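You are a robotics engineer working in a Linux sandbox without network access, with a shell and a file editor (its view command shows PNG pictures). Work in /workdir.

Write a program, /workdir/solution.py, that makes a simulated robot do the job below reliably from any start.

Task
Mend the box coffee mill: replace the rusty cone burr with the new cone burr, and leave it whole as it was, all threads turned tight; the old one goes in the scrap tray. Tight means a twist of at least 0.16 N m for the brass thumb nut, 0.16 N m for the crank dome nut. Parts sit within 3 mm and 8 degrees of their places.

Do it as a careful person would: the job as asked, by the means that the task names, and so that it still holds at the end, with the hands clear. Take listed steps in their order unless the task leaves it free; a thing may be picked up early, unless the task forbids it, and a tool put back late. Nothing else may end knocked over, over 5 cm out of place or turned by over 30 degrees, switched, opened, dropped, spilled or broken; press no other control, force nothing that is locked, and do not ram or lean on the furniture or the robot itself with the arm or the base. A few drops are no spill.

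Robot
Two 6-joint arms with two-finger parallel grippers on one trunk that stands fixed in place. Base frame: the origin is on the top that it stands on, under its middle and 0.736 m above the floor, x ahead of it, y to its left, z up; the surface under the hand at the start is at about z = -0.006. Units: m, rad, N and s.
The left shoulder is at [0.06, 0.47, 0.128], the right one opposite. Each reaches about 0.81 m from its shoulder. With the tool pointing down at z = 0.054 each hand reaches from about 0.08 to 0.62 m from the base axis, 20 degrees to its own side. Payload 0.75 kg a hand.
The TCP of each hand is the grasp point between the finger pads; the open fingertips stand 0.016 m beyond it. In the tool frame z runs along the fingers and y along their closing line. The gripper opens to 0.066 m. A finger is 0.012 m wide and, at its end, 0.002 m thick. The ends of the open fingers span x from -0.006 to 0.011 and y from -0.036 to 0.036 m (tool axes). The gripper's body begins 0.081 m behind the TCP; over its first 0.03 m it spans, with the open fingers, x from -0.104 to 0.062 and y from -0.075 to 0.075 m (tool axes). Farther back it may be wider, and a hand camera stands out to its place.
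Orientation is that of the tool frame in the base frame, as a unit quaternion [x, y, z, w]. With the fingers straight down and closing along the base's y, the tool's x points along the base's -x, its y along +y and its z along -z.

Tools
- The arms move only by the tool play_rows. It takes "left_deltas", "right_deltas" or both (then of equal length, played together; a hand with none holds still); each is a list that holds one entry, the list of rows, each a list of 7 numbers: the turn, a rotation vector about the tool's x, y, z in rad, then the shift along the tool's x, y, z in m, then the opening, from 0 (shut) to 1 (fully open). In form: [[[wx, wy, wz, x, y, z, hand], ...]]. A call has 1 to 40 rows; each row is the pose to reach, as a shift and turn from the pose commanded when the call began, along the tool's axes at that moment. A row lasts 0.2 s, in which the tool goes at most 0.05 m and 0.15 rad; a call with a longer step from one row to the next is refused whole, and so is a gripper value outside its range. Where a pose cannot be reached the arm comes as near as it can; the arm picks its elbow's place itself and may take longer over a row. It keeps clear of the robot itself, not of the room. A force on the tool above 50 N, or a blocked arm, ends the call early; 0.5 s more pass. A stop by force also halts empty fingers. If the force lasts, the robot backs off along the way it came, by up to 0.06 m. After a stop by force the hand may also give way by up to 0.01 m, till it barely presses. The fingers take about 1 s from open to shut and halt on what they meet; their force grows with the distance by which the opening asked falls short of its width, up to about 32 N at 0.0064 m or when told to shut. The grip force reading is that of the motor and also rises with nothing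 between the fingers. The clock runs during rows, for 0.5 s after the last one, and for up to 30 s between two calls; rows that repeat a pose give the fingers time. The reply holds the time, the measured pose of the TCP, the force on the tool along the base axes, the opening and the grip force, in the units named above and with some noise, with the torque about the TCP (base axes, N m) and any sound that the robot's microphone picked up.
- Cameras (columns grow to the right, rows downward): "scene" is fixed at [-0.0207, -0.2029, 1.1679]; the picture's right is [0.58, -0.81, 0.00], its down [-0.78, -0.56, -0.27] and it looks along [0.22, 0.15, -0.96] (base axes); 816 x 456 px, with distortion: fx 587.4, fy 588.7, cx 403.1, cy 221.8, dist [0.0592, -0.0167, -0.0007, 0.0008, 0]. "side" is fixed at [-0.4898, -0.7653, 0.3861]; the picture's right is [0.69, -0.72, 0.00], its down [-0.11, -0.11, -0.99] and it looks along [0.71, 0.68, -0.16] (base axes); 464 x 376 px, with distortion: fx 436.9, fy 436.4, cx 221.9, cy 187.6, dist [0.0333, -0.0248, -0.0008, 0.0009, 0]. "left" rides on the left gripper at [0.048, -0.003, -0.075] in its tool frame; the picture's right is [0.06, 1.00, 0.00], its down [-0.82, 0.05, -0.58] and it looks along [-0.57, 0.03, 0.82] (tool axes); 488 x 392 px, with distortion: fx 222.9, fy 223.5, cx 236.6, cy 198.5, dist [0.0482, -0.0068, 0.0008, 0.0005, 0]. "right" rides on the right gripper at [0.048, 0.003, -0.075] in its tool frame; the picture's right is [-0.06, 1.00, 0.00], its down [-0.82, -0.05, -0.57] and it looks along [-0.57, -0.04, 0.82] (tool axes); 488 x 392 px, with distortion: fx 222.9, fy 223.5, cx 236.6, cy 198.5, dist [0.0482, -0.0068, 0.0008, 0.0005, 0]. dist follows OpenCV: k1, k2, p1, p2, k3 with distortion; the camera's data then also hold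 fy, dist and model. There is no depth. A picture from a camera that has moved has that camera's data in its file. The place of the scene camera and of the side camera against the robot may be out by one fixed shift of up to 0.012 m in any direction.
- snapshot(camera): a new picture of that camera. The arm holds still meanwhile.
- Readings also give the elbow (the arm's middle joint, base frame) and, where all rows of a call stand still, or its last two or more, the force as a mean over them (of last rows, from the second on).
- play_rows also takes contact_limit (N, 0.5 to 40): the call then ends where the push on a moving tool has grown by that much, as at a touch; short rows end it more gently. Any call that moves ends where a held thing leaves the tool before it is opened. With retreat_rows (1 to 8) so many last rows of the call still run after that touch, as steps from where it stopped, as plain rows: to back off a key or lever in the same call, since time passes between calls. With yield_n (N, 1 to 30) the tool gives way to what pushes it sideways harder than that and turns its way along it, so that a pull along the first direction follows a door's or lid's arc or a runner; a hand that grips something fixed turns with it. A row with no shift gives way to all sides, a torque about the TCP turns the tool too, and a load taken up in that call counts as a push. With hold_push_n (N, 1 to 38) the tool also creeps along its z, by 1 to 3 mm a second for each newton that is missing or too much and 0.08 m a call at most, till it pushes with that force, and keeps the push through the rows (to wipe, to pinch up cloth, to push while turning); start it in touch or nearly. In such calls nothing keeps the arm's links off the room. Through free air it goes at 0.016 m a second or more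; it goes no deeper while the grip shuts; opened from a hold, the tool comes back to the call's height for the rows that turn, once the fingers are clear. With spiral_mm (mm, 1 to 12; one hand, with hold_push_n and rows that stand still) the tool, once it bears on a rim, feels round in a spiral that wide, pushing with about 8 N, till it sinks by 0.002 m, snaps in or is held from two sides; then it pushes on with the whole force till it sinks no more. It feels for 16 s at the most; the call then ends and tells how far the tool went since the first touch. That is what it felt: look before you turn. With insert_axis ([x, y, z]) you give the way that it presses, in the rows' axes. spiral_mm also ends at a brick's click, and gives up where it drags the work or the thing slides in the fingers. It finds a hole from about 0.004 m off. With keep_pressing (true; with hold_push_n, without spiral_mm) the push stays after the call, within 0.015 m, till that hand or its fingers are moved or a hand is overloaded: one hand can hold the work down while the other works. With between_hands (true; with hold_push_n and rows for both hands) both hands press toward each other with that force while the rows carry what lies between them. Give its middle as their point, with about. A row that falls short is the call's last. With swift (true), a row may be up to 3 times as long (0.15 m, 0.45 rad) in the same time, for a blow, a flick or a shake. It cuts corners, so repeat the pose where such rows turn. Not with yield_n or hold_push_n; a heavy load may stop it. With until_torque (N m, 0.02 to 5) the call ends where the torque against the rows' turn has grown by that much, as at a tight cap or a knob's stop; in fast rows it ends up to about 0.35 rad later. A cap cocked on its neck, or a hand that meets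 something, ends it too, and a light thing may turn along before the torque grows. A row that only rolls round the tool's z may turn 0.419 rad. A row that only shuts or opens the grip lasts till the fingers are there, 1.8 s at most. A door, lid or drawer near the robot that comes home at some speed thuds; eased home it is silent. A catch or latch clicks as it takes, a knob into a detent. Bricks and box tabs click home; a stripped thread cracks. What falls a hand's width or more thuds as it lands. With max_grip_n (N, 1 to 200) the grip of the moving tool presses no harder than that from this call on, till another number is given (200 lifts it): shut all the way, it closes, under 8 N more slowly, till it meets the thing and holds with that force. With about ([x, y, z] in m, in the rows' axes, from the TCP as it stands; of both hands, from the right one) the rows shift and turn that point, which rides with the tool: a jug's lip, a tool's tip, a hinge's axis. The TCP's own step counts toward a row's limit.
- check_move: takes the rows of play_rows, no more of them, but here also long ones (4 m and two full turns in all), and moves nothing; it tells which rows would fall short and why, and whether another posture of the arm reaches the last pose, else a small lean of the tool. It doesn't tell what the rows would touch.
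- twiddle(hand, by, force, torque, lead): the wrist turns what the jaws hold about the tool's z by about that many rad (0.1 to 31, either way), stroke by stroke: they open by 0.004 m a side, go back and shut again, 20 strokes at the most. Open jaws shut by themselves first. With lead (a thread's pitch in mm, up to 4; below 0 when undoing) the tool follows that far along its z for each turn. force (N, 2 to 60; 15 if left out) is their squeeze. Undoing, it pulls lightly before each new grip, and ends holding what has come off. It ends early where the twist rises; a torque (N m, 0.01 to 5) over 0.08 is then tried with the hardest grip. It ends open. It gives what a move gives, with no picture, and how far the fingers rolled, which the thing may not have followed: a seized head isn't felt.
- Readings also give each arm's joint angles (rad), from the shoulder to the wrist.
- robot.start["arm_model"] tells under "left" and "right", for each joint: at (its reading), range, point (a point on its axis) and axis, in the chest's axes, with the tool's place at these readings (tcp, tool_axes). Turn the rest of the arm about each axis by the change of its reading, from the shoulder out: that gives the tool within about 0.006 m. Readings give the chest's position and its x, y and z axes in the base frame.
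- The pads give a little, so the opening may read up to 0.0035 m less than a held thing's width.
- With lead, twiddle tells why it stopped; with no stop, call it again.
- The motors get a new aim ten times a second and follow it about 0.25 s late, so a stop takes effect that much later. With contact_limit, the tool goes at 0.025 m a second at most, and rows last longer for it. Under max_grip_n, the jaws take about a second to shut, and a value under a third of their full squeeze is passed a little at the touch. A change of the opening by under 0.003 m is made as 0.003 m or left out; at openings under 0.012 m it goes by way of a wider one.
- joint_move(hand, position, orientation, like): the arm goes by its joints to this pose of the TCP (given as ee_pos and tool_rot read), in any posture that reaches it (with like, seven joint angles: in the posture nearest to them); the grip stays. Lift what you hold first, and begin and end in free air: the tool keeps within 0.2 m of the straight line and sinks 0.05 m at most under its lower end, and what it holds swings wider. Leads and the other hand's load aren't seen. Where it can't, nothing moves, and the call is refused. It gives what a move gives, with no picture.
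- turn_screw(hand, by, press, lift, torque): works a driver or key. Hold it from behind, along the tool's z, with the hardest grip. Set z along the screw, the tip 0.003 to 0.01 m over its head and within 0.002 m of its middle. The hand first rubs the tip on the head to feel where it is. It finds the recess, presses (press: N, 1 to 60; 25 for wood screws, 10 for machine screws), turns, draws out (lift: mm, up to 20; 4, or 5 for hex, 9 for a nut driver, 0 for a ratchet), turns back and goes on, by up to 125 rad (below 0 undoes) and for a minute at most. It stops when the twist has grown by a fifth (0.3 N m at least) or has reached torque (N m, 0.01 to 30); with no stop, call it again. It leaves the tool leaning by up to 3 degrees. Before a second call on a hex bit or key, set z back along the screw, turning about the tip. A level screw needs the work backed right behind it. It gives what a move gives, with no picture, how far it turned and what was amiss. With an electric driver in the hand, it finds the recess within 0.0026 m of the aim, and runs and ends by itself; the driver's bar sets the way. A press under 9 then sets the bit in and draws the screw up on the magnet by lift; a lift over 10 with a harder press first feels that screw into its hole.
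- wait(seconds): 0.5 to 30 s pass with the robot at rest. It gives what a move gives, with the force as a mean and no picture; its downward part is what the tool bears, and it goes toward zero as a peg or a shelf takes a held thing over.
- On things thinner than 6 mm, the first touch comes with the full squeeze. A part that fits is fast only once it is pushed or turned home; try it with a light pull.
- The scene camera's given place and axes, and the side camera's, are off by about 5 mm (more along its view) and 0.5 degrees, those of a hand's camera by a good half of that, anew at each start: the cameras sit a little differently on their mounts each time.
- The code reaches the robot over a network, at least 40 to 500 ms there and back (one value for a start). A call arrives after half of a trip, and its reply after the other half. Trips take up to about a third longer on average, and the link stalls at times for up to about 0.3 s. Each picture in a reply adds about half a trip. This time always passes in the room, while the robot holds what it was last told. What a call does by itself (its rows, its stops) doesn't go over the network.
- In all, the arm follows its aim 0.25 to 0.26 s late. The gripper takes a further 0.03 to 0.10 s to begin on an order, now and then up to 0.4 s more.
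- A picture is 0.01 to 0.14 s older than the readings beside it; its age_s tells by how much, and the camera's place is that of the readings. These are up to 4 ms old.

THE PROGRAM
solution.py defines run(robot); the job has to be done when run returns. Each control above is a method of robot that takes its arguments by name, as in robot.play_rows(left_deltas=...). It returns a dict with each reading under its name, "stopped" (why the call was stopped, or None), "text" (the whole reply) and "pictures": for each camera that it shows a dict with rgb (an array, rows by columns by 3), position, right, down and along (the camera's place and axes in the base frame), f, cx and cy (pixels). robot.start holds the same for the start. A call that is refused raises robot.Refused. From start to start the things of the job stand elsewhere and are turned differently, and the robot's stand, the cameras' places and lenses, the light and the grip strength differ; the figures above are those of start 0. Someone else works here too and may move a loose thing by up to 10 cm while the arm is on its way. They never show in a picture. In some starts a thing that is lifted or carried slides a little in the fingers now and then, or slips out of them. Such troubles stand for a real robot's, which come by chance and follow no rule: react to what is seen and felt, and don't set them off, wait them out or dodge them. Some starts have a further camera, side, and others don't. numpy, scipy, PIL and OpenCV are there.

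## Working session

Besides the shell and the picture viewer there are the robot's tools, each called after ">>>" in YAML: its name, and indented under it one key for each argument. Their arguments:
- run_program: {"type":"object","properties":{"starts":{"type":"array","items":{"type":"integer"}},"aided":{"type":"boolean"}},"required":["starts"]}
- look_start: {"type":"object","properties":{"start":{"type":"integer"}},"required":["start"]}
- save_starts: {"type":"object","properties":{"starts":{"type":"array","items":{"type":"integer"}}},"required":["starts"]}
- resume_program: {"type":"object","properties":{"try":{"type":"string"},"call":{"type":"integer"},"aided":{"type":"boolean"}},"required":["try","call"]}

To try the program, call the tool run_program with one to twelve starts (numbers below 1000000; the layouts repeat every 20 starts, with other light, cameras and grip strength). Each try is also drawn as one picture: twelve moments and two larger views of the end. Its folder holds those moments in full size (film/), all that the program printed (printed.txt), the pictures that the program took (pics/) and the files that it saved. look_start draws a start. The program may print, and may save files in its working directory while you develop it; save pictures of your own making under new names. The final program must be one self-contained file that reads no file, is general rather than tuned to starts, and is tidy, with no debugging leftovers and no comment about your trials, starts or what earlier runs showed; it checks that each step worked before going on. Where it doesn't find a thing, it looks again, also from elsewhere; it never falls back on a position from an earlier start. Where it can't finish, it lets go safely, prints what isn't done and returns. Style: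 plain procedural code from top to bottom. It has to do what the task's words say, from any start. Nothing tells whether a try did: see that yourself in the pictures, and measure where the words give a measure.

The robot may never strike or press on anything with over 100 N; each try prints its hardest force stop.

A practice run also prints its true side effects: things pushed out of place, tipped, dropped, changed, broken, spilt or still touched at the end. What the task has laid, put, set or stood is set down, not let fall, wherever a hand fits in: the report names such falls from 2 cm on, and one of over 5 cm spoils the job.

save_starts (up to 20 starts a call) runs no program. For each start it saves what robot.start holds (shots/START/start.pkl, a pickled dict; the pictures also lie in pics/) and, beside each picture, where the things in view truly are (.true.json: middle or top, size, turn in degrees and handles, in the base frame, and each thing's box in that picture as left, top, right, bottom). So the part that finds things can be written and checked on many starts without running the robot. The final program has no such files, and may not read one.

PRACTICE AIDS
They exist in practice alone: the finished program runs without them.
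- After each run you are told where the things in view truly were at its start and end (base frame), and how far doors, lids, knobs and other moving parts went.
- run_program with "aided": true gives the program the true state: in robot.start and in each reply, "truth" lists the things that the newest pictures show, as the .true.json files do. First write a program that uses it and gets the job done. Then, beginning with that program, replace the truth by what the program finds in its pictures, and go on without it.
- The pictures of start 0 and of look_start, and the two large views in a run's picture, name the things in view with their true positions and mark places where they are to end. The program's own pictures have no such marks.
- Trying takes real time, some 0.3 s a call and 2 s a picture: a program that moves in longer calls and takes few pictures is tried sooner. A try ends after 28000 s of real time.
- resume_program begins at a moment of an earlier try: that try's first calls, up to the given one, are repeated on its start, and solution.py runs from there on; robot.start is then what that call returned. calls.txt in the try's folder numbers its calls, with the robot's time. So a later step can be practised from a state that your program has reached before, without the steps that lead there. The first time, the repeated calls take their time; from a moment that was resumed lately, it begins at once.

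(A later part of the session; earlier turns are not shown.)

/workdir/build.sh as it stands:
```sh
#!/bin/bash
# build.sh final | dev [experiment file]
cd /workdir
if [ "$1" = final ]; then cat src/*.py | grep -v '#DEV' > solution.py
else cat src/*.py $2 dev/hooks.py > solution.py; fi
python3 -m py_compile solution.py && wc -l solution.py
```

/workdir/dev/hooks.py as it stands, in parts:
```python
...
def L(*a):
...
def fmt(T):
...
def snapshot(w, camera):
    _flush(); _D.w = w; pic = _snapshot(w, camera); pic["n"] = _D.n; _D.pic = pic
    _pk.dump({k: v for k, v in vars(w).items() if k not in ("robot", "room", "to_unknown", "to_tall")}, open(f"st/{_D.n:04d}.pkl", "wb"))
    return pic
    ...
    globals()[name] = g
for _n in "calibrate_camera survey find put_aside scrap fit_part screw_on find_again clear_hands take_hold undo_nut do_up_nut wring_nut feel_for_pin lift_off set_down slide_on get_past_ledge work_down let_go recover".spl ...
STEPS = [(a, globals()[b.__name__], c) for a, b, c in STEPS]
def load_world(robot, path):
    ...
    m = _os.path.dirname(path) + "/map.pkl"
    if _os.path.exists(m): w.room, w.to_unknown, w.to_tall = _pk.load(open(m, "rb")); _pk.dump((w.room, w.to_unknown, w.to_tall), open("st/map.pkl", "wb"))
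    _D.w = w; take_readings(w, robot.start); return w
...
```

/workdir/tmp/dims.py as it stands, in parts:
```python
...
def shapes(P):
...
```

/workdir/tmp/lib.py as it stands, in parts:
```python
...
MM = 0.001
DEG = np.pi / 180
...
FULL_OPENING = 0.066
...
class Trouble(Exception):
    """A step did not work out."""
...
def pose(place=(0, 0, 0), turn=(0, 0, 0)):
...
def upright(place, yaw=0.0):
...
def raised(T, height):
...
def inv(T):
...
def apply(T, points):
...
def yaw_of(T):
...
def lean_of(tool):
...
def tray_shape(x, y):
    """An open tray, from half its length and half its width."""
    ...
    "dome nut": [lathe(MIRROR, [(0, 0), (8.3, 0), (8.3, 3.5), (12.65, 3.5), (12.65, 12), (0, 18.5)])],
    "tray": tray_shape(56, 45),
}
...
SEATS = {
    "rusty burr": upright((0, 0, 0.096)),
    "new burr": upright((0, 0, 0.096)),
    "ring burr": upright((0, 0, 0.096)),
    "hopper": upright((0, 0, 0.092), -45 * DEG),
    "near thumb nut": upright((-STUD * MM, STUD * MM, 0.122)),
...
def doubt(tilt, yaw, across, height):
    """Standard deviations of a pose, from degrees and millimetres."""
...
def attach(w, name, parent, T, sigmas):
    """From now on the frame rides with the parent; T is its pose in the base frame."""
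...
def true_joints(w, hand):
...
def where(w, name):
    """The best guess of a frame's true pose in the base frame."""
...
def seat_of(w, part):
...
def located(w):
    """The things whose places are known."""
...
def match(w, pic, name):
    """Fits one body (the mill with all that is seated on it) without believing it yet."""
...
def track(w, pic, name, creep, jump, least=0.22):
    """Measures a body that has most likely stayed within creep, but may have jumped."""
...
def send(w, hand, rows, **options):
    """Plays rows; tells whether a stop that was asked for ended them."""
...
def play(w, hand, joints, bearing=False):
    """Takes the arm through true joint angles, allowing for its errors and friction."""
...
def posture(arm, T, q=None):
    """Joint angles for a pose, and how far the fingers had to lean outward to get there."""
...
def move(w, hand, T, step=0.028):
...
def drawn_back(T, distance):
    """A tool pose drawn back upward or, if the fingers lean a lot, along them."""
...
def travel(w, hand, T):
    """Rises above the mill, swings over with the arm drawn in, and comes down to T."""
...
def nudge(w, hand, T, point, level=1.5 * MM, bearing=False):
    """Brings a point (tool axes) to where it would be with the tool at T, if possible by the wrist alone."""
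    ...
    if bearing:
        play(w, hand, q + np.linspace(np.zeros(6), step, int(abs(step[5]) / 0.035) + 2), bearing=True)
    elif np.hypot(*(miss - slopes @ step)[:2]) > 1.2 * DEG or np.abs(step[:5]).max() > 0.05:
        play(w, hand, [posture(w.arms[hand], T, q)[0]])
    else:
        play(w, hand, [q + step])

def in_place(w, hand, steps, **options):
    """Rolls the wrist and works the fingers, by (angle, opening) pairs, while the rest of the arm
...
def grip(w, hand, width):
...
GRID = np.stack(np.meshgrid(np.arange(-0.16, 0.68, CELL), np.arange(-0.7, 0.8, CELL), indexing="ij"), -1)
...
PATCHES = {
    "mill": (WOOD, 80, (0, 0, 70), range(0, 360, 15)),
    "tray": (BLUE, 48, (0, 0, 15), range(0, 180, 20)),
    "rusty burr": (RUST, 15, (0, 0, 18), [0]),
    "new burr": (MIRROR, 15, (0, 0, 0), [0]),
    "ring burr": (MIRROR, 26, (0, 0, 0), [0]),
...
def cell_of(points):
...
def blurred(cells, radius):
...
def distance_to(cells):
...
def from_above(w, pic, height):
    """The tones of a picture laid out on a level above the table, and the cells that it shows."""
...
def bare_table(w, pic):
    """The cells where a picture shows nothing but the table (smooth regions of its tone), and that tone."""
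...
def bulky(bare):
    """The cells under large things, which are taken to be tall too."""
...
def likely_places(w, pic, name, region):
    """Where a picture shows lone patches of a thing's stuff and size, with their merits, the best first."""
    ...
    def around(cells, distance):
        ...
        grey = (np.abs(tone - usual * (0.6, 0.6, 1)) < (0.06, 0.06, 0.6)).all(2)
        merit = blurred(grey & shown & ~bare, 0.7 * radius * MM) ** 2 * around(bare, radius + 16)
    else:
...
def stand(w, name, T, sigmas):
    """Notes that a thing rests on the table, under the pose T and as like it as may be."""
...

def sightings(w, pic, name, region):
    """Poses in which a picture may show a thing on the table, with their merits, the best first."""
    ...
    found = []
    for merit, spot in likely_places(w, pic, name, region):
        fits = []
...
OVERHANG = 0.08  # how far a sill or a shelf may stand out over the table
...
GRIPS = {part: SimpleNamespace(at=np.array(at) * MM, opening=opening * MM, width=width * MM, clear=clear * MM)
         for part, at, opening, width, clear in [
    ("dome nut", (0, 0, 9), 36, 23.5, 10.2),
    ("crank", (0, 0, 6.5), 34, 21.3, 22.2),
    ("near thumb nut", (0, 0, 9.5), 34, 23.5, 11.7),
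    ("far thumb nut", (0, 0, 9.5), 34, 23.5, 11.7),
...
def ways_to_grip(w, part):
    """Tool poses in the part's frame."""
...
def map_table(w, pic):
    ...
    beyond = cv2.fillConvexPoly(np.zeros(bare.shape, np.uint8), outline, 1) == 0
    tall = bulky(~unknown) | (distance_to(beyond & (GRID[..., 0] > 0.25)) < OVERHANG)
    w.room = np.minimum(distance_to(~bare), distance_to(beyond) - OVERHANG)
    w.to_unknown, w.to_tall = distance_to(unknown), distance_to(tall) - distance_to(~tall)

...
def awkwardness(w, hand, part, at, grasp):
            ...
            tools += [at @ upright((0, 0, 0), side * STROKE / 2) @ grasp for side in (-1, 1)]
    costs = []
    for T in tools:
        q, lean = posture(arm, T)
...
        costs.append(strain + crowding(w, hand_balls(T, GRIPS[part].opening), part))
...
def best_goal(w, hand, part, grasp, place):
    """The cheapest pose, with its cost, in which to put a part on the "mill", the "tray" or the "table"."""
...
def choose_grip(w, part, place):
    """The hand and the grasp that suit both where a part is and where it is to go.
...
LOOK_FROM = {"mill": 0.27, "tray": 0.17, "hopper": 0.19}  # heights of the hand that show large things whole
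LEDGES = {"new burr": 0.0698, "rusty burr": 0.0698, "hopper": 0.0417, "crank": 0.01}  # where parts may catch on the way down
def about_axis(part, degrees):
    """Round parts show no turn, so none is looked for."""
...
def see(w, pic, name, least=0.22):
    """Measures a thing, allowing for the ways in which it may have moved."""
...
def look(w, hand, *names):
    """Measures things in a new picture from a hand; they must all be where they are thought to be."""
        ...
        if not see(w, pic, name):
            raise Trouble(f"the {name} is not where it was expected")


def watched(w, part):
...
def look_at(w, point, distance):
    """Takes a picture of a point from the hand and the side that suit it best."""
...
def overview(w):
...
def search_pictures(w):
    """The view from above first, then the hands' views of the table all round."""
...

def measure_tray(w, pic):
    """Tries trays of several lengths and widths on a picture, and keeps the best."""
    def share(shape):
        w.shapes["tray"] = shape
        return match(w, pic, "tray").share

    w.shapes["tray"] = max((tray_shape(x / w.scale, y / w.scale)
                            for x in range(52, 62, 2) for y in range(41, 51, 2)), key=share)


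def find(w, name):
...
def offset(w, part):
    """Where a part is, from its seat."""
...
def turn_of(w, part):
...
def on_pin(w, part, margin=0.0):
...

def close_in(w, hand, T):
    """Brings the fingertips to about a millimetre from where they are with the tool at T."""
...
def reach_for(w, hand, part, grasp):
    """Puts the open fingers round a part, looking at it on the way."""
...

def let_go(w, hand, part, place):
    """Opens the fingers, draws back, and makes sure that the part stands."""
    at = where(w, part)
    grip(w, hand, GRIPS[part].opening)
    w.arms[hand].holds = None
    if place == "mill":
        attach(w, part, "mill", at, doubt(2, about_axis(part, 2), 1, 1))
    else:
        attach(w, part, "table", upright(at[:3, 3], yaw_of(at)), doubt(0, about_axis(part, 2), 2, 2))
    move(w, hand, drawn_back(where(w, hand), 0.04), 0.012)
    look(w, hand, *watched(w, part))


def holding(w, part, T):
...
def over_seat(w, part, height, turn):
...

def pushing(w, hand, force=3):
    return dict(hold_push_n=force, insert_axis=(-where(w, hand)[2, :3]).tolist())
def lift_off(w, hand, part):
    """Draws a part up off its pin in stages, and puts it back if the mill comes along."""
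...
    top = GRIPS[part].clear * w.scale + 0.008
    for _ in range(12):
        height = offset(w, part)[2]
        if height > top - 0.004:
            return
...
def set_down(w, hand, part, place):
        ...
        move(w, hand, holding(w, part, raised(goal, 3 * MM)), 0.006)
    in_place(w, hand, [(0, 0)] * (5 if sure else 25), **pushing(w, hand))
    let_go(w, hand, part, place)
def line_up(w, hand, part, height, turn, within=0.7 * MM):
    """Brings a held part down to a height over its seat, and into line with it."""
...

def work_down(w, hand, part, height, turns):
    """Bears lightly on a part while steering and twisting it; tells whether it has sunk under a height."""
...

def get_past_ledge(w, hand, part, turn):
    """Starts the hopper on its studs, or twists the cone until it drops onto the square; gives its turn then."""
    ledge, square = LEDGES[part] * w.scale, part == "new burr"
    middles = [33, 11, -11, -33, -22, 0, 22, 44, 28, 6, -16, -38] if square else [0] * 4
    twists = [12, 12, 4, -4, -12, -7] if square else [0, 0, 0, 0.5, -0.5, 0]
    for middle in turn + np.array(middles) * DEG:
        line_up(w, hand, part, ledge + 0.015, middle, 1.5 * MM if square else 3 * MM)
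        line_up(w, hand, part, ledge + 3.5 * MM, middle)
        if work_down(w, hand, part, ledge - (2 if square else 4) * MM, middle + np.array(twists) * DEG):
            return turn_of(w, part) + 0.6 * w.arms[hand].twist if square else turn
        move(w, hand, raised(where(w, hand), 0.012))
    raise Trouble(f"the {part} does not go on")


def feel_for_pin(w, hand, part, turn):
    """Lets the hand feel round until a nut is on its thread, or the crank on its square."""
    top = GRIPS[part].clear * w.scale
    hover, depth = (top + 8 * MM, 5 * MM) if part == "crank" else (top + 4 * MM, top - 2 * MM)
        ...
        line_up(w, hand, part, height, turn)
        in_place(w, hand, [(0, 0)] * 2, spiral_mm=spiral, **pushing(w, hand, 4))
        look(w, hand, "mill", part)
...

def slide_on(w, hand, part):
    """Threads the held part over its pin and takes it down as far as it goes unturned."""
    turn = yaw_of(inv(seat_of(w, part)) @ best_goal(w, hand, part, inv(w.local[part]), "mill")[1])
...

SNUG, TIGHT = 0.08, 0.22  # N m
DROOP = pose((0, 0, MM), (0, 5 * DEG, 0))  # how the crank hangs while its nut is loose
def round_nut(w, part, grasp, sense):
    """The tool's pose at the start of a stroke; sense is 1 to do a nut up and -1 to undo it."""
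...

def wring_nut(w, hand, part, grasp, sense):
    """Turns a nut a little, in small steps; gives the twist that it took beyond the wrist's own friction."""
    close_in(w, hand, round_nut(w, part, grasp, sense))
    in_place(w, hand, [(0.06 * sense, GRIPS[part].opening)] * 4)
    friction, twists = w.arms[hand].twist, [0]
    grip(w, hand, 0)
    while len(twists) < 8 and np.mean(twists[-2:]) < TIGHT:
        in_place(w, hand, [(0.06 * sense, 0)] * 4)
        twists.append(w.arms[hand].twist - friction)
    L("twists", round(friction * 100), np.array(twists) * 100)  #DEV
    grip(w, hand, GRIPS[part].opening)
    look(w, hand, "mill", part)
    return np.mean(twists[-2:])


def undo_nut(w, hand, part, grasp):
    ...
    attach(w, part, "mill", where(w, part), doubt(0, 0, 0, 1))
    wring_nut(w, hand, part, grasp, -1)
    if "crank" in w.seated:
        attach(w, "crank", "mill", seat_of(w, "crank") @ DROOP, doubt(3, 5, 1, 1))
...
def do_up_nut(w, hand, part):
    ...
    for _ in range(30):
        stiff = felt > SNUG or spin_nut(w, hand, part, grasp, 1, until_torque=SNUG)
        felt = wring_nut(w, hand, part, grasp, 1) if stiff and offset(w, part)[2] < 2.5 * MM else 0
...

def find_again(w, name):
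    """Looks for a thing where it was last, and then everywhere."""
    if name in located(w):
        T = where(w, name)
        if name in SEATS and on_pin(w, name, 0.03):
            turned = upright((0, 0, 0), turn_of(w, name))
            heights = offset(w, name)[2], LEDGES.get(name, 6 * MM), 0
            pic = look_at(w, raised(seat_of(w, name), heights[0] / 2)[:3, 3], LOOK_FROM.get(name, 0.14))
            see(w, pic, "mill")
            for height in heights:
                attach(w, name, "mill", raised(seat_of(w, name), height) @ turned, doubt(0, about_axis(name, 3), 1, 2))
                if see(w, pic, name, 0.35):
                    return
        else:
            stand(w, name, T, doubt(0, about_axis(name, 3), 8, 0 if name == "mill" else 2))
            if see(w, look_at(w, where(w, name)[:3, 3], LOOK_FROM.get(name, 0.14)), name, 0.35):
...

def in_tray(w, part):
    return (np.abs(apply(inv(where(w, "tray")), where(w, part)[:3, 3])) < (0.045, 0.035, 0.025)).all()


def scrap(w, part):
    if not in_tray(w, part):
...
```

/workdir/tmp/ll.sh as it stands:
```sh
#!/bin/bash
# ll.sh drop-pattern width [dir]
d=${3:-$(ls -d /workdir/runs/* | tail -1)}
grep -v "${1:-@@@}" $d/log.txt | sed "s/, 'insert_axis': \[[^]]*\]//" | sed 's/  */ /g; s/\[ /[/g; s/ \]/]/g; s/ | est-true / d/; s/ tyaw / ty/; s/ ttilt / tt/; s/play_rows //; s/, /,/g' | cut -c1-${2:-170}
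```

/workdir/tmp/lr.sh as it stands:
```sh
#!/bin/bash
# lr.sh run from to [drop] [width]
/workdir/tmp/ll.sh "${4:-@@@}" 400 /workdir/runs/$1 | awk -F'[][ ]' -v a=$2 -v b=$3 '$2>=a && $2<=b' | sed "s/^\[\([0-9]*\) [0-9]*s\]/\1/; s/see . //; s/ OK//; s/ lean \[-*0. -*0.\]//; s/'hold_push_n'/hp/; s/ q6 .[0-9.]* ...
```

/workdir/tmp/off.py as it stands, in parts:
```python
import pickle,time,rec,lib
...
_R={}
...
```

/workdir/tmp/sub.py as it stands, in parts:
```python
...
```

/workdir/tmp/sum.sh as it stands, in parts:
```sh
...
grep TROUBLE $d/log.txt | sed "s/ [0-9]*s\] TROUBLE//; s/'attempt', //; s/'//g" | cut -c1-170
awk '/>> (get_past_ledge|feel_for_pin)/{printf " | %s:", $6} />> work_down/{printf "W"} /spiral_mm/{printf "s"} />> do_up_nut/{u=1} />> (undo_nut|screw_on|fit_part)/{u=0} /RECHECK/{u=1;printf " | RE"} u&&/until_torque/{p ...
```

```bash
cd /workdir/tmp && export OMP_NUM_THREADS=1 && cat > ed.py <<'E'
from sub import *
sub('60_','''** 2 * around(bare, radius + 16)''','''** 2
        merit *= np.maximum(around(bare, radius + 16), 0.8 * around(bare, radius + 28))''')
sub('60_','def sightings(w, pic, name, region):','def sightings(w, pic, name, places):')
sub('60_','in likely_places(w, pic, name, region):','in places:')
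sub('70_','''    tall = bulky(~unknown) | (distance_to(beyond & (GRID[..., 0] > 0.25)) < OVERHANG)''','''    beyond[-1] = True
    w.by_wall = distance_to(beyond & (GRID[..., 0] > 0.25)) < OVERHANG
    tall = bulky(~unknown) | w.by_wall''')
sub('70_','''    costs = []
    for T in tools:
        q, lean = posture(arm, T)
        strain = 0.5 * lean / DEG + 6 * max(0.9 - q[2], 0) + 0.1 * q[5] ** 2 + 3 * lean_of(T)''','''    costs, q = [], None
    for T in tools:
        q, lean = posture(arm, T, q)
        strain = 0.5 * lean / DEG + 6 * max(0.9 - q[2], 0) + 3 * lean_of(T)
        strain += 0.1 * q[5] ** 2 + 100 * max(abs(q[5]) - 2.7, 0)''')
put('measure_tray','''
def measure_tray(w, pic):
    """Tries trays of several lengths and widths on a picture, and keeps the one that fits best at the table's height."""
    def merit(size):
        w.shapes["tray"] = tray_shape(*np.array(size) / w.scale)
        seen = match(w, pic, "tray")
        return seen.share - 20 * abs(seen.update[2][5])

    merit(max([(x, y)[::way] for x in range(52, 62, 2) for y in range(41, 51, 2) for way in (1, -1)], key=merit))
''')
put('find','''
def confirm(w, name, T, region, last_yaw):
    """Looks from close by at a thing that was sighted at T; tells whether it is there."""
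    pic = look_at(w, T[:3, 3], LOOK_FROM.get(name, 0.14))
    places = likely_places(w, pic, name, region & (np.linalg.norm(GRID - T[:2, 3], axis=2) < 0.13))
    places.append((0.6, apply(T, np.array(PATCHES[name][2]) * MM)[:2]))
    for _, T in sightings(w, pic, name, places)[:2]:
        if last_yaw is not None and np.cos(yaw_of(T) - last_yaw) < 0:
            T = T @ upright((0, 0, 0), np.pi)
        stand(w, name, T, doubt(0, about_axis(name, 3), 10, 0 if name == "mill" else 2))
        if name == "tray":
            measure_tray(w, pic)
        if track(w, pic, name, np.zeros(6), np.zeros(6), 0.4 if name in ("mill", "new burr") else 0.3):
            return True
        del w.parent[name]
    return False


def find(w, name):
    """Looks for a thing all over the table. One that looks the same both ways round is taken to have turned least."""
    last_yaw = yaw_of(where(w, name)) if name in ("mill", "hopper") and name in located(w) else None
    w.parent.pop(name, None)
    region = (np.linalg.norm(GRID, axis=2) > 0.06) & (GRID[..., 0] > -0.4 * np.abs(GRID[..., 1]))
    for other in located(w):
        if name not in ("mill", "tray") and other != "tray":
            region &= np.linalg.norm(GRID - where(w, other)[:2, 3], axis=2) > 0.03
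    for pic in search_pictures(w):
        for merit, T in sightings(w, pic, name, likely_places(w, pic, name, region & ~w.by_wall)):
            L("sighting", name, f"{merit:.2f}", fmt(T))  #DEV
            if merit > 0.1 and confirm(w, name, T, region, last_yaw):
                see(w, pic, name, 0.3)
                return
    raise Trouble(f"the {name} is nowhere to be seen")
''')
sub('80_','''def close_in(''','''def see_on_pin(w, pic, part, turn, heights, least=0.22):
    """Finds at which of several heights over its seat a part rests; tells whether it shows there."""
    def share(height):
        at = raised(seat_of(w, part), height) @ upright((0, 0, 0), turn)
        attach(w, part, "mill", at, doubt(1.5, about_axis(part, 3), 1, 1.5))
        return match(w, pic, part).share

    share(max(heights, key=share))
    return see(w, pic, part, least)


def close_in(''')
put('let_go','''
def let_go(w, hand, part, place):
    """Opens the fingers, draws back, and makes sure that the part stands."""
    at = where(w, part)
    grip(w, hand, GRIPS[part].opening)
    w.arms[hand].holds = None
    attach(w, part, "table", upright(at[:3, 3], yaw_of(at)), doubt(0, about_axis(part, 2), 2, 2))
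    move(w, hand, drawn_back(where(w, hand), 0.04), 0.012)
    if place != "mill":
        look(w, hand, part)
    elif not see_on_pin(w, look(w, hand, "mill"), part, turn_of(w, part), [0, offset(w, part)[2]]):
        raise Trouble(f"the {part} has not stayed on the mill")
''')
sub('80_','''            raise Trouble(f"the {name} is not where it was expected")
''','''            raise Trouble(f"the {name} is not where it was expected")
    return pic
''')
sub('80_','''def pushing(''','''def easy_turn(w, hand, part):
    """The turn of a held part that takes off the twist that the hand feels."""
    return turn_of(w, part) + (0.6 if "burr" in part else 0.3) * w.arms[hand].twist


def pushing(''')
sub('80_','''    turn, start = turn_of(w, part), offset(w, part)[2]
    top = GRIPS[part].clear * w.scale + 0.008
''','''    start, top = offset(w, part)[2], GRIPS[part].clear * w.scale + 0.008
''')
sub('80_','''        height = offset(w, part)[2]
        if height > top''','''        height, turn = offset(w, part)[2], easy_turn(w, hand, part)
        if height > top''')
put('work_down','''
def bear_down(w, hand, part, turn):
    """Bears lightly on a part while steering and twisting it; gives its height over its seat."""
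    nudge(w, hand, over_seat(w, part, offset(w, part)[2], turn), w.local[part][:3, 3], bearing=True)
    look(w, hand, "mill", part)
    return offset(w, part)[2]
''')
put('get_past_ledge','''
def get_past_ledge(w, hand, part, turn):
    """Starts the hopper on its studs, or twists the cone until it drops onto the spindle's square."""
    ledge, square = LEDGES[part] * w.scale, part == "new burr"
    middles = [33, 11, -11, -33, -22, 0, 22, 44, 28, 6, -16, -38] if square else [0] * 4
    twists = [12, 12, 4, -4, -12, -7] if square else [0, 0, 0, 0.5, -0.5, 0]
    for middle in turn + np.array(middles) * DEG:
        line_up(w, hand, part, ledge + 0.015, middle, 1.5 * MM if square else 3 * MM)
        line_up(w, hand, part, ledge + 3.5 * MM, middle)
        caught = False
        for aim in middle + np.array(twists) * DEG:
            if bear_down(w, hand, part, easy_turn(w, hand, part) if caught else aim) < ledge - (2 if square else 4) * MM:
                return
            caught = square and abs(w.arms[hand].twist) > 0.13
        move(w, hand, raised(where(w, hand), 0.012))
    raise Trouble(f"the {part} does not go on")
''')
put('slide_on','''
def bring_over(w, hand, part):
    """Carries the held part to above its pin; gives the turn that it is to have there."""
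    turn = yaw_of(inv(seat_of(w, part)) @ best_goal(w, hand, part, inv(w.local[part]), "mill")[1])
    travel(w, hand, over_seat(w, part, GRIPS[part].clear * w.scale + 0.025, turn))
    look(w, hand, "mill", part)
    return turn


def slide_on(w, hand, part, turn):
    """Threads a burr or the hopper over the spindle and takes it down to its seat."""
    def aim():
        return easy_turn(w, hand, part) if part == "new burr" else turn

    line_up(w, hand, part, GRIPS[part].clear * w.scale + 4 * MM, turn, (1.2 if part == "new burr" else 3) * MM)
    if part in LEDGES:
        get_past_ledge(w, hand, part, turn)
    line_up(w, hand, part, (0.018 if part == "hopper" else 0.034) * w.scale, aim(), 2 * MM)
    line_up(w, hand, part, 4 * MM, aim(), MM)
    for _ in range(5):
        if bear_down(w, hand, part, aim()) < 1.8 * MM:
            break
    if offset(w, part)[2] > 0.015:
        raise Trouble(f"the {part} does not slide down")
''')
sub('80_','SNUG, TIGHT = 0.08, 0.22  # N m','SNUG, FIRM, TIGHT = 0.08, 0.12, 0.33  # N m, as read')
put('wring_nut','''
def wring_nut(w, hand, part, grasp, sense):
    """Turns a nut in small steps, pushing down so that the mill stays put; gives the twist that it took at last."""
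    close_in(w, hand, round_nut(w, part, grasp, sense))
    grip(w, hand, 0)
    step, twists = sense * (0.07 if part == "dome nut" else 0.13), [0]
    while len(twists) < 9 and sense * np.mean(twists[-2:]) < TIGHT:
        in_place(w, hand, [(step, 0)] * 4, **pushing(w, hand, 8))
        twists.append(sense * w.arms[hand].twist)
    L("twists", 0, np.array(twists) * 100)  #DEV
    ease(w, hand)
    grip(w, hand, GRIPS[part].opening)
    look(w, hand, "mill", part)
    return np.mean(twists[-2:])
''')
put('in_place','''
def ease(w, hand):
    """Takes the strain off the joints."""
    if abs(w.arms[hand].strain[1]) > 0.7:
        play(w, hand, [true_joints(w, hand)])


def in_place(w, hand, steps, **options):
    """Rolls the wrist and works the fingers, by (angle, opening) pairs, while the rest of the arm
    stands still. A positive angle is clockwise seen from above."""
    if w.arms[hand].opening > 0:
        ease(w, hand)
    w.arms[hand].opening = steps[-1][1] / FULL_OPENING
    return send(w, hand, [[0, 0, angle, 0, 0, 0, width / FULL_OPENING] for angle, width in steps], **options)
''')
sub('80_','''    in_place(w, hand, [(0, 0)] * (5 if''','''    ease(w, hand)
    in_place(w, hand, [(0, 0)] * (5 if''')
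sub('80_','''        in_place(w, hand, [(0, 0)] * 2, spiral''','''        ease(w, hand)
        in_place(w, hand, [(0, 0)] * 2, spiral''')
sub('80_','''    wring_nut(w, hand, part, grasp, -1)
''','''    if all(wring_nut(w, hand, part, grasp, -1) > FIRM for _ in range(4)):
        raise Trouble(f"the {part} does not come loose")
''')
sub('80_','stiff = felt > SNUG or','stiff = felt > FIRM or')
put('find_again','''
def find_again(w, name):
    """Looks for a thing where it was last, and then everywhere."""
    distance = LOOK_FROM.get(name, 0.14)
    if name in located(w) and name in SEATS and on_pin(w, name, 0.03):
        heights = offset(w, name)[2], LEDGES.get(name, 6 * MM), 0
        pic = look_at(w, raised(seat_of(w, name), heights[0] / 2)[:3, 3], distance)
        if see(w, pic, "mill") and see_on_pin(w, pic, name, turn_of(w, name), heights, 0.3):
            return
    elif name in located(w):
        stand(w, name, where(w, name), doubt(0, about_axis(name, 3), 8, 0 if name == "mill" else 2))
        if see(w, look_at(w, where(w, name)[:3, 3], distance), name, 0.35):
            return
    find(w, name)
''')
put('in_tray','''
def in_tray(w, part):
    floor = w.shapes["tray"][0]["high"] * w.scale * MM
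    return (np.abs(apply(inv(where(w, "tray")), where(w, part)[:3, 3])) < floor + (-0.01, -0.01, 0.02)).all()
''')
sub('90_','''        slide_on(w, hand, part)
        let_go''','''        slide_on(w, hand, part, bring_over(w, hand, part))
        let_go''')
sub('90_','''    slide_on(w, hand, part)
    do_up''','''    feel_for_pin(w, hand, part, bring_over(w, hand, part))
    do_up''')
sub('90_','''        slide_on(w, hand, part, bring_over(w, hand, part))''','''        put_on = feel_for_pin if part == "crank" else slide_on
        put_on(w, hand, part, bring_over(w, hand, part))''')
H='/workdir/dev/hooks.py'
sub(H,'work_down let_go','let_go')
sub(H,'"room", "to_unknown", "to_tall")','"room", "to_unknown", "to_tall", "by_wall")')
sub(H,'w.to_unknown, w.to_tall','w.to_unknown, w.to_tall, w.by_wall',3)
sub(H,'= _pk.load(open(m, "rb"));','= (*_pk.load(open(m, "rb")), GRID[..., 0] > 0.6)[:4];')
sub('/workdir/tmp/sum.sh','/>> work_down/{printf "W"}','/BEAR/{printf "b"}')
sub('80_','''bearing=True)
    look(w, hand, "mill", part)
''','''bearing=True)
    L("BEAR", f"{w.arms[hand].twist:.2f}")  #DEV
    look(w, hand, "mill", part)
''')
E
python3 ed.py; cat ../src/*.py > lib.py; cat > t3.py <<'E'
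from off import *
w,pic,T=state('031_start4',30); print([(round(m,2),s*1000) for m,s in likely_places(w,pic,'new burr',np.linalg.norm(GRID-(.469,.077),axis=2)<.13)][:2])
for s,n in [(4,26),(8,26),(10,27),(16,25),(19,26),(9,26)]:
    w,pic,T=state(f'031_start{s}',n); lib.look_at=lambda *a:pic; t=T['scrap tray']; z=where(w,'table')[2,3]
    confirm(w,'tray',pose(t['centre']),np.ones(GRID.shape[:2],bool),None); print(w.shapes['tray'][2]['high']*w.scale*2,t['size'],t['centre'],f'{z*1000:.1f}')
E
python3 t3.py; grep -n ">> do_up_nut\|>> wring" ../runs/031_start9/log.txt | tail -9 | head -4; tmp=1; ../tmp/lr.sh 031_start9 742 750 @@@ 90
```

```text
[(np.float32(0.36), array([370.,  90.])), (np.float32(0.35), array([380.,  18.]))]
  track tray [np.float64(0.51), np.float64(0.51)] False True [250.8 336.1 -10.5] yaw 48 tilt 0
[ 82.2 104.3  56.6] [0.106, 0.09, 0.026] [0.24, 0.332, 0.006] -5.7
  track tray [np.float64(0.39), np.float64(0.39)] False True [140.7 176.2  -4.1] yaw 133 tilt 0
[104.1  82.1  55.6] [0.107, 0.083, 0.029] [0.134, 0.172, 0.011] -3.2
  track tray [np.float64(0.55), np.float64(0.55)] False True [ 89.4 213.8  -4.7] yaw 101 tilt 0
[104.2  86.2  54.7] [0.108, 0.091, 0.029] [0.091, 0.218, 0.01] 0.2
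  track tray [np.float64(0.38), np.float64(0.38)] False True [242.7 340.2  -3.4] yaw 99 tilt 0
[108.   86.   53.4] [0.111, 0.088, 0.03] [0.241, 0.336, 0.012] -2.4
  track tray [np.float64(0.5), np.float64(0.5)] False True [237.2 283.9  -5.6] yaw 71 tilt 0
[108.1  82.1  56.9] [0.114, 0.086, 0.03] [0.235, 0.285, 0.012] -3.3
  track tray [np.float64(0.53), np.float64(0.53)] False True [ 59.5 194.5  -8. ] yaw 104 tilt 0
[103.9  82.   54.9] [0.111, 0.088, 0.028] [0.054, 0.19, 0.006] -9.3
877:[660 1271s] >> wring_nut right far thumb nut 1
952:[714 1379s] >> do_up_nut right dome nut
992:[743 1479s] >> wring_nut right dome nut 1
1016:[760 1505s] >> wring_nut left dome nut 1
742 . r 2 [0. 0. 0. 0. 0. 0.] p [180.6 -75. 190.8] F [-0.2,-2.4,-1.5] Tz -0.02 w 0.0358 
743 mill 0.89 chi 1.1 [180.1 -68.9 -8.8] yaw 44.9 s 1.001 d[3.1 1.1 -1.4] ty-45.0 tt0
743 dome nut 0.72 chi 1.2 rel 15.0d [0. 0. 1.1] tilt 0.0 d[3.3 1.7 0.8] ty-120.0 tt0
743 >> wring_nut right dome nut 1
744 . r 7 [-0.7 0.1 -54.5 2.9 1.6 -2.5] p [178.6 -75.3 190.5] F [1.0,3.1,-0.4] Tz -0.02 w 
745 . r 4 [0. 0. 3.4 0. 0. 0.] p [178.4 -75.2 190.5] F [-0.2,1.3,-1.9] Tz -0.04 w 0.0358 
746 . r 2 [0. 0. 0. 0. 0. 0.] p [178.6 -75.2 190.5] F [1.6,2.6,0.1] Tz 0.0 w 0.0235 
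747 . r 4 [0. 0. 3.4 0. 0. 0.] p [178.6 -75.3 190.5] F [1.3,2.0,0.3] Tz 0.26 w 0.0235 
748 . r 4 [0. 0. 3.4 0. 0. 0.] p [178.7 -75.3 190.5] F [1.6,2.2,-0.6] Tz 0.33 w 0.0234 
748 twists -4 [0. 30.2 36.9]
749 . r 2 [0. 0. 0. 0. 0. 0.] p [178.5 -75.2 190.5] F [2.1,6.1,2.2] Tz 0.04 w 0.0364 
750 mill 0.84 chi 0.7 [180.6 -68.7 -8.8] yaw 44.8 s 1.001 d[3.6 1.3 -1.4] ty-45.0 tt0
750 dome nut 0.77 chi 0.6 rel 15.0d [0. 0. 0.9] tilt 0.0 d[3.4 1.1 0.6] ty-124.0 tt0
750 >> clear_hands
```

```bash
cd /workdir/tmp && export OMP_NUM_THREADS=1 && cat > ed.py <<'E'
from sub import *
sub('80_','range(52, 62, 2) for y in range(41, 51, 2)','range(49, 59, 2) for y in range(38, 48, 2)')
sub('20_','tray_shape(56, 45)','tray_shape(54, 42)')
E
python3 ed.py; cat ../src/*.py > lib.py; cat > t3.py <<'E'
from off import *
w,pic,T=state('031_start4',30)
tone,shown=from_above(w,pic,0); bare,usual=bare_table(w,pic)
grey = (np.abs(tone - usual * (0.6, 0.6, 1)) < (0.06, 0.06, 0.6)).all(2)
m=blurred(grey & shown & ~bare, 0.7 * 15 * MM) ** 2
c=cell_of(np.array([.472,.077])); print(m[c],tone[c]*100,usual*100,blurred(tone,.008)[c]*100)
lib.look_at=lambda *a:pic
confirm(w,'new burr',pose((.4692,.0767,-.004)),np.ones(GRID.shape[:2],bool),None)
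E
python3 t3.py; cd ..; cat > dev/e17.py <<'E'
def run(robot):
    w = load_world(robot, "/workdir/runs/031_start9/st/0743.pkl")
    part, hand = "dome nut", "right"; grasp = ways_to_grip(w, part)[0]
    look(w, hand, "mill", part)
    wring_nut(w, hand, part, grasp, 1)
    wring_nut(w, hand, part, grasp, -1)
    globals()["TIGHT"] = 0.9
    for _ in range(3): wring_nut(w, hand, part, grasp, 1)
    part = "far thumb nut"
    overview(w)
    hand, grasp = choose_grip(w, part, "table")
    reach_for(w, hand, part, grasp)
    for _ in range(4): wring_nut(w, hand, part, grasp, 1)
    wring_nut(w, hand, part, grasp, -1)
E
./build.sh dev dev/e17.py
```

```text
0.10615061 [ -3.6  -7.5 594.5] [ -5.1  -2.5 605.7] [ -4.7  -7.6 595. ]
  track new burr [np.float64(0.57), np.float64(0.57)] False True [468.8  75.5  -5.9] yaw 0 tilt 0
1785 solution.py
```

>>> resume_program:
  try: "runs/031_start9"
  call: 743
  aided: true

```text
start 9: the program ran to its end; ended at 1669 s after 153 calls; force stops 0; side effects: none; picture: runs/032_start9/film.png
truly, at the start (base frame, m): new cone burr middle [0.314, -0.19, 0.008], turned 159.0 degrees; ring burr middle [0.187, -0.073, 0.099], turned -53.0 degrees; bean hopper middle [0.187, -0.073, 0.118], turned -8.0 degrees; mill crank middle [0.15, -0.1, 0.178], turned -143.0 degrees; brass thumb nut middle [0.113, -0.062, 0.121], turned -53.0 degrees; brass thumb nut middle [0.261, -0.083, 0.121], turned -53.0 degrees; crank dome nut middle [0.187, -0.073, 0.179], turned -53.0 degrees; rusty cone burr middle [0.187, -0.073, 0.104], turned -53.0 degrees; scrap top [0.054, 0.19, -0.004], turned -76.0 degrees; box coffee mill middle [0.187, -0.073, 0.087], turned -53.0 degrees; box mill drawer middle [0.175, -0.082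, 0.021], slid to 0.0 (shut 0.0, open 0.075); burr card middle [0.347, -0.303, -0.006], turned -53.0 degrees; coffee mill leaflet middle [0.565, -0.075, 0.115], turned -55.0 degrees
truly, at the end (base frame, m): new cone burr middle [0.178, -0.089, 0.104], turned -49.0 degrees; ring burr middle [0.178, -0.088, 0.099], turned -49.0 degrees; bean hopper middle [0.178, -0.09, 0.117], turned -4.0 degrees; mill crank middle [0.144, -0.119, 0.178], turned -140.0 degrees; brass thumb nut middle [0.103, -0.084, 0.121], turned 21.0 degrees; brass thumb nut middle [0.253, -0.096, 0.121], turned -20.0 degrees; crank dome nut middle [0.178, -0.09, 0.179], turned -144.0 degrees; rusty cone burr middle [0.053, 0.189, 0.012], turned -123.0 degrees; scrap top [0.054, 0.19, -0.004], turned -76.0 degrees; box coffee mill middle [0.178, -0.09, 0.087], turned -49.0 degrees; box mill drawer middle [0.167, -0.099, 0.021], slid to 0.0 (shut 0.0, open 0.075); burr card middle [0.347, -0.303, -0.006], turned -53.0 degrees; coffee mill leaflet middle [0.565, -0.075, 0.115], turned -55.0 degrees; water flask middle [-0.089, -0.105, 0.031], turned -62.0 degrees; scrap tray middle [0.054, 0.19, 0.006], turned -76.0 degrees
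truly, parts that move: box mill drawer slides from 0 (shut) to 75 (open) mm: 0 at the start, 0 to 0 on the way, 0 at the end
```

```bash
cd /workdir && tmp/lr.sh 032_start9 0 400 '  \. ' 130 | grep -A1 "twists\|plan" | grep -v "^--" | sed 's/chi [0-9.]*//'; tmp/lr.sh 032_start9 2 24 ' nut ' 120;  grep -io "[^']*crack[^']*" runs/032_start9/log.txt | head -3
```

```text
8 twists 0 [0. 22. 35.9 22.8 33.3 42.9]
11 mill 0.82  [180.6 -68.5 -8.8] yaw 44.8 s 1.001 d[3.6 1.5 -1.4] ty-45.0 tt0
21 twists 0 [0. 36.1 28.8 24.8 12.8 10.1 9.2 9.1 6.3]
24 mill 0.90  [180.5 -68.3 -8.8] yaw 45.3 s 1.001 d[3.5 0.7 -1.4] ty-44.0 tt0
35 twists 0 [0. 3.9 3.1 11. 11. 21.7 27.7 36.7 43.6]
38 mill 0.82  [180.7 -67.2 -8.8] yaw 43.5 s 1.001 d[3.7 0.8 -1.4] ty-46.0 tt0
49 twists 0 [0. 35. 39.2 36. 30.2 32.1 49. 56.9 61.7]
52 mill 0.82  [180.5 -66.6 -8.8] yaw 41.9 s 1.001 d[4.5 1.4 -1.5] ty-48.0 tt0
63 twists 0 [0. 49.7 52.5 49.1 38.6 34.9 30.2 29.9 48.2]
66 mill 0.84  [180.2 -66.4 -8.8] yaw 41.6 s 1.001 d[4.2 1.6 -1.5] ty-48.0 tt0
68 plan far thumb nut table left cost 15.8 other 19.8 heading -4 lean 0 (array([1.2,0.9,0.5,0. ,1.7,1.2]),np.float64(0.06981317007
70 mill 0.88  [180.6 -65.9 -8.8] yaw 41.5 s 1.001 d[4.6 2.1 -1.5] ty-48.0 tt0
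91 twists 0 [0. 26.2 28.4 29.2 45.2 40.6 41.5 45.7 50.6]
94 mill 0.87  [180.8 -66.2 -8.8] yaw 39.6 s 1.001 d[4.8 2.8 -1.5] ty-50.0 tt0
105 twists 0 [0. 37.5 11.5 45.8 54. 52.9 53.9 57.4 54.2]
108 mill 0.70  [181.3 -68.2 -8.8] yaw 37.0 s 1.001 d[4.3 3.8 -1.5] ty-53.0 tt0
119 twists 0 [0. 35.8 59.3 62.2 57.2 48.2 35.2 37.9 23.8]
122 mill 0.64  [182.7 -70.1 -8.8] yaw 34.4 s 1.001 d[3.7 3.9 -1.5] ty-55.0 tt0
135 twists 0 [0. 35. 32.3 52.5 78.6 32.9 29.2 29.1 37.7]
138 mill 0.75  [184.3 -72.2 -8.9] yaw 31.4 s 1.001 d[3.3 3.8 -1.6] ty-58.0 tt0
150 twists 0 [0. 65.8 51.7 50.5 58.4 55. 50.5 48. 51.7]
153 mill JUMP(0.11) 0.85  [-0. 0. 9. -9.2 -11.2 0.1] [183. -87.1 -8.9] yaw 40.3 s 1.001 d[5. 2.9 -1.6] ty-49.0 tt0
2 . r 7 [-0.7 -0. -54.3 2.3 1.5 -2.5] p [178.5 -75. 190.9] F [0.5,3.1,-1.8] Tz -0.03 w 0.0358 
3 . r 2 [0. 0. 0. 0. 0. 0.] p [178.2 -75.1 190.9] F [1.0,4.8,0.9] Tz -0.05 w 0.0238 
4 . r 4 [0. 0. 4. 0. 0. 0.] {hp: 8} p [178.3 -75.1 190.7] F [2.9,5.1,12.2] Tz 0.22 w 0.0238 
5 . r 4 [0. 0. 4. 0. 0. 0.] {hp: 8} p [178.3 -75. 190.6] F [2.9,4.0,8.6] Tz 0.36 w 0.0236 
6 . r 4 [0. 0. 4. 0. 0. 0.] {hp: 8} p [178.5 -74.8 190.4] F [1.6,4.0,11.7] Tz 0.23 w 0.0233 
7 . r 4 [0. 0. 4. 0. 0. 0.] {hp: 8} p [178.7 -74.8 190.2] F [2.0,4.3,16.0] Tz 0.33 w 0.0232 
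8 . r 4 [0. 0. 4. 0. 0. 0.] {hp: 8} p [178.9 -74.8 190.2] F [1.5,0.7,9.3] Tz 0.43 w 0.0232 
8 twists 0 [0. 22. 35.9 22.8 33.3 42.9]
9 . r 1 [1. -2.8 0. -2.6 -0.6 -17.9] p [178.8 -74.7 190.2] F [2.2,2.5,-0.6] Tz 0.37 w 0.0232 
10 . r 2 [0. 0. 0. 0. 0. 0.] p [178.9 -74.5 190.2] F [0.3,1.9,-3.3] Tz 0.02 w 0.0361 
11 mill 0.82 chi 0.5 [180.6 -68.5 -8.8] yaw 44.8 s 1.001 d[3.6 1.5 -1.4] ty-45.0 tt0
12 . r 9 [0.8 0.9 72.1 2.5 -0.8 3.5] p [179.2 -75. 190.6] F [1.3,1.9,-1.7] Tz 0.0 w 0.0361 
13 . r 2 [0. 0. 0. 0. 0. 0.] p [180.1 -76.7 190.9] F [1.3,1.2,-0.4] Tz 0.04 w 0.023 
14 . r 4 [0. 0. -4. 0. 0. 0.] {hp: 8} p [180.3 -76.9 190.7] F [1.0,2.2,11.4] Tz -0.37 w 0.023 
15 . r 4 [0. 0. -4. 0. 0. 0.] {hp: 8} p [180.2 -76.8 190.6] F [0.0,2.0,10.6] Tz -0.3 w 0.023 
16 . r 4 [0. 0. -4. 0. 0. 0.] {hp: 8} p [180.2 -76.7 190.6] F [0.4,1.2,9.6] Tz -0.25 w 0.023 
17 . r 4 [0. 0. -4. 0. 0. 0.] {hp: 8} p [180.2 -76.7 190.7] F [0.8,3.0,12.1] Tz -0.13 w 0.023 
18 . r 4 [0. 0. -4. 0. 0. 0.] {hp: 8} p [180.1 -76.6 190.7] F [0.9,1.6,9.4] Tz -0.1 w 0.023 
19 . r 4 [0. 0. -4. 0. 0. 0.] {hp: 8} p [180.1 -76.5 190.7] F [0.3,-0.6,11.3] Tz -0.08 w 0.023 
20 . r 4 [0. 0. -4. 0. 0. 0.] {hp: 8} p [180. -76.5 190.6] F [1.3,-0.6,12.5] Tz -0.08 w 0.023 
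21 . r 4 [0. 0. -4. 0. 0. 0.] {hp: 8} p [180. -76.4 190.6] F [1.5,0.0,11.0] Tz -0.05 w 0.023 
21 twists 0 [0. 36.1 28.8 24.8 12.8 10.1 9.2 9.1 6.3]
22 . r 1 [-1.8 -3.1 -0.2 -2.5 2.6 -21.3] p [179.9 -75.4 190.5] F [1.4,2.6,-9.6] Tz -0.01 w 0.023 
23 . r 2 [0. 0. 0. 0. 0. 0.] p [179.4 -72.8 197.] F [0.8,-0.6,-3.7] Tz -0.04 w 0.036 
24 mill 0.90 chi 0.8 [180.5 -68.3 -8.8] yaw 45.3 s 1.001 d[3.5 0.7 -1.4] ty-44.0 tt0
```

```bash
cd /workdir; wc -l src/*.py; cat build.sh; cat src/00_head.py
```

```text
   27 src/00_head.py
   73 src/10_pose.py
   96 src/20_model.py
  232 src/30_fit.py
  260 src/40_state.py
  174 src/50_move.py
  119 src/60_find.py
  156 src/70_plan.py
  410 src/80_work.py
  140 src/90_run.py
 1687 total
#!/bin/bash
# build.sh final | dev [experiment file]
cd /workdir
if [ "$1" = final ]; then cat src/*.py | grep -v '#DEV' > solution.py
else cat src/*.py $2 dev/hooks.py > solution.py; fi
python3 -m py_compile solution.py && wc -l solution.py
"""Replace the rusty cone burr of a box coffee mill.

The mill is taken apart from the top down, its parts are stood on free spots of
the table, the burrs are swapped, and the mill is built up again.

The arms' readings are a few millimetres and degrees out, so all aiming is done
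by sight: the outlines of simple solid models are fitted to the pictures, and
one Kalman filter keeps the poses of the parts, the size of the mill and the
errors of the arms and cameras.
"""
from types import SimpleNamespace

import cv2
import numpy as np
from scipy.spatial.transform import Rotation

MM = 0.001
DEG = np.pi / 180
HANDS = ("left", "right")
FULL_OPENING = 0.066
TIP = 0.016  # the fingertips stand this far beyond the TCP


class Trouble(Exception):
    """A step did not work out."""
```

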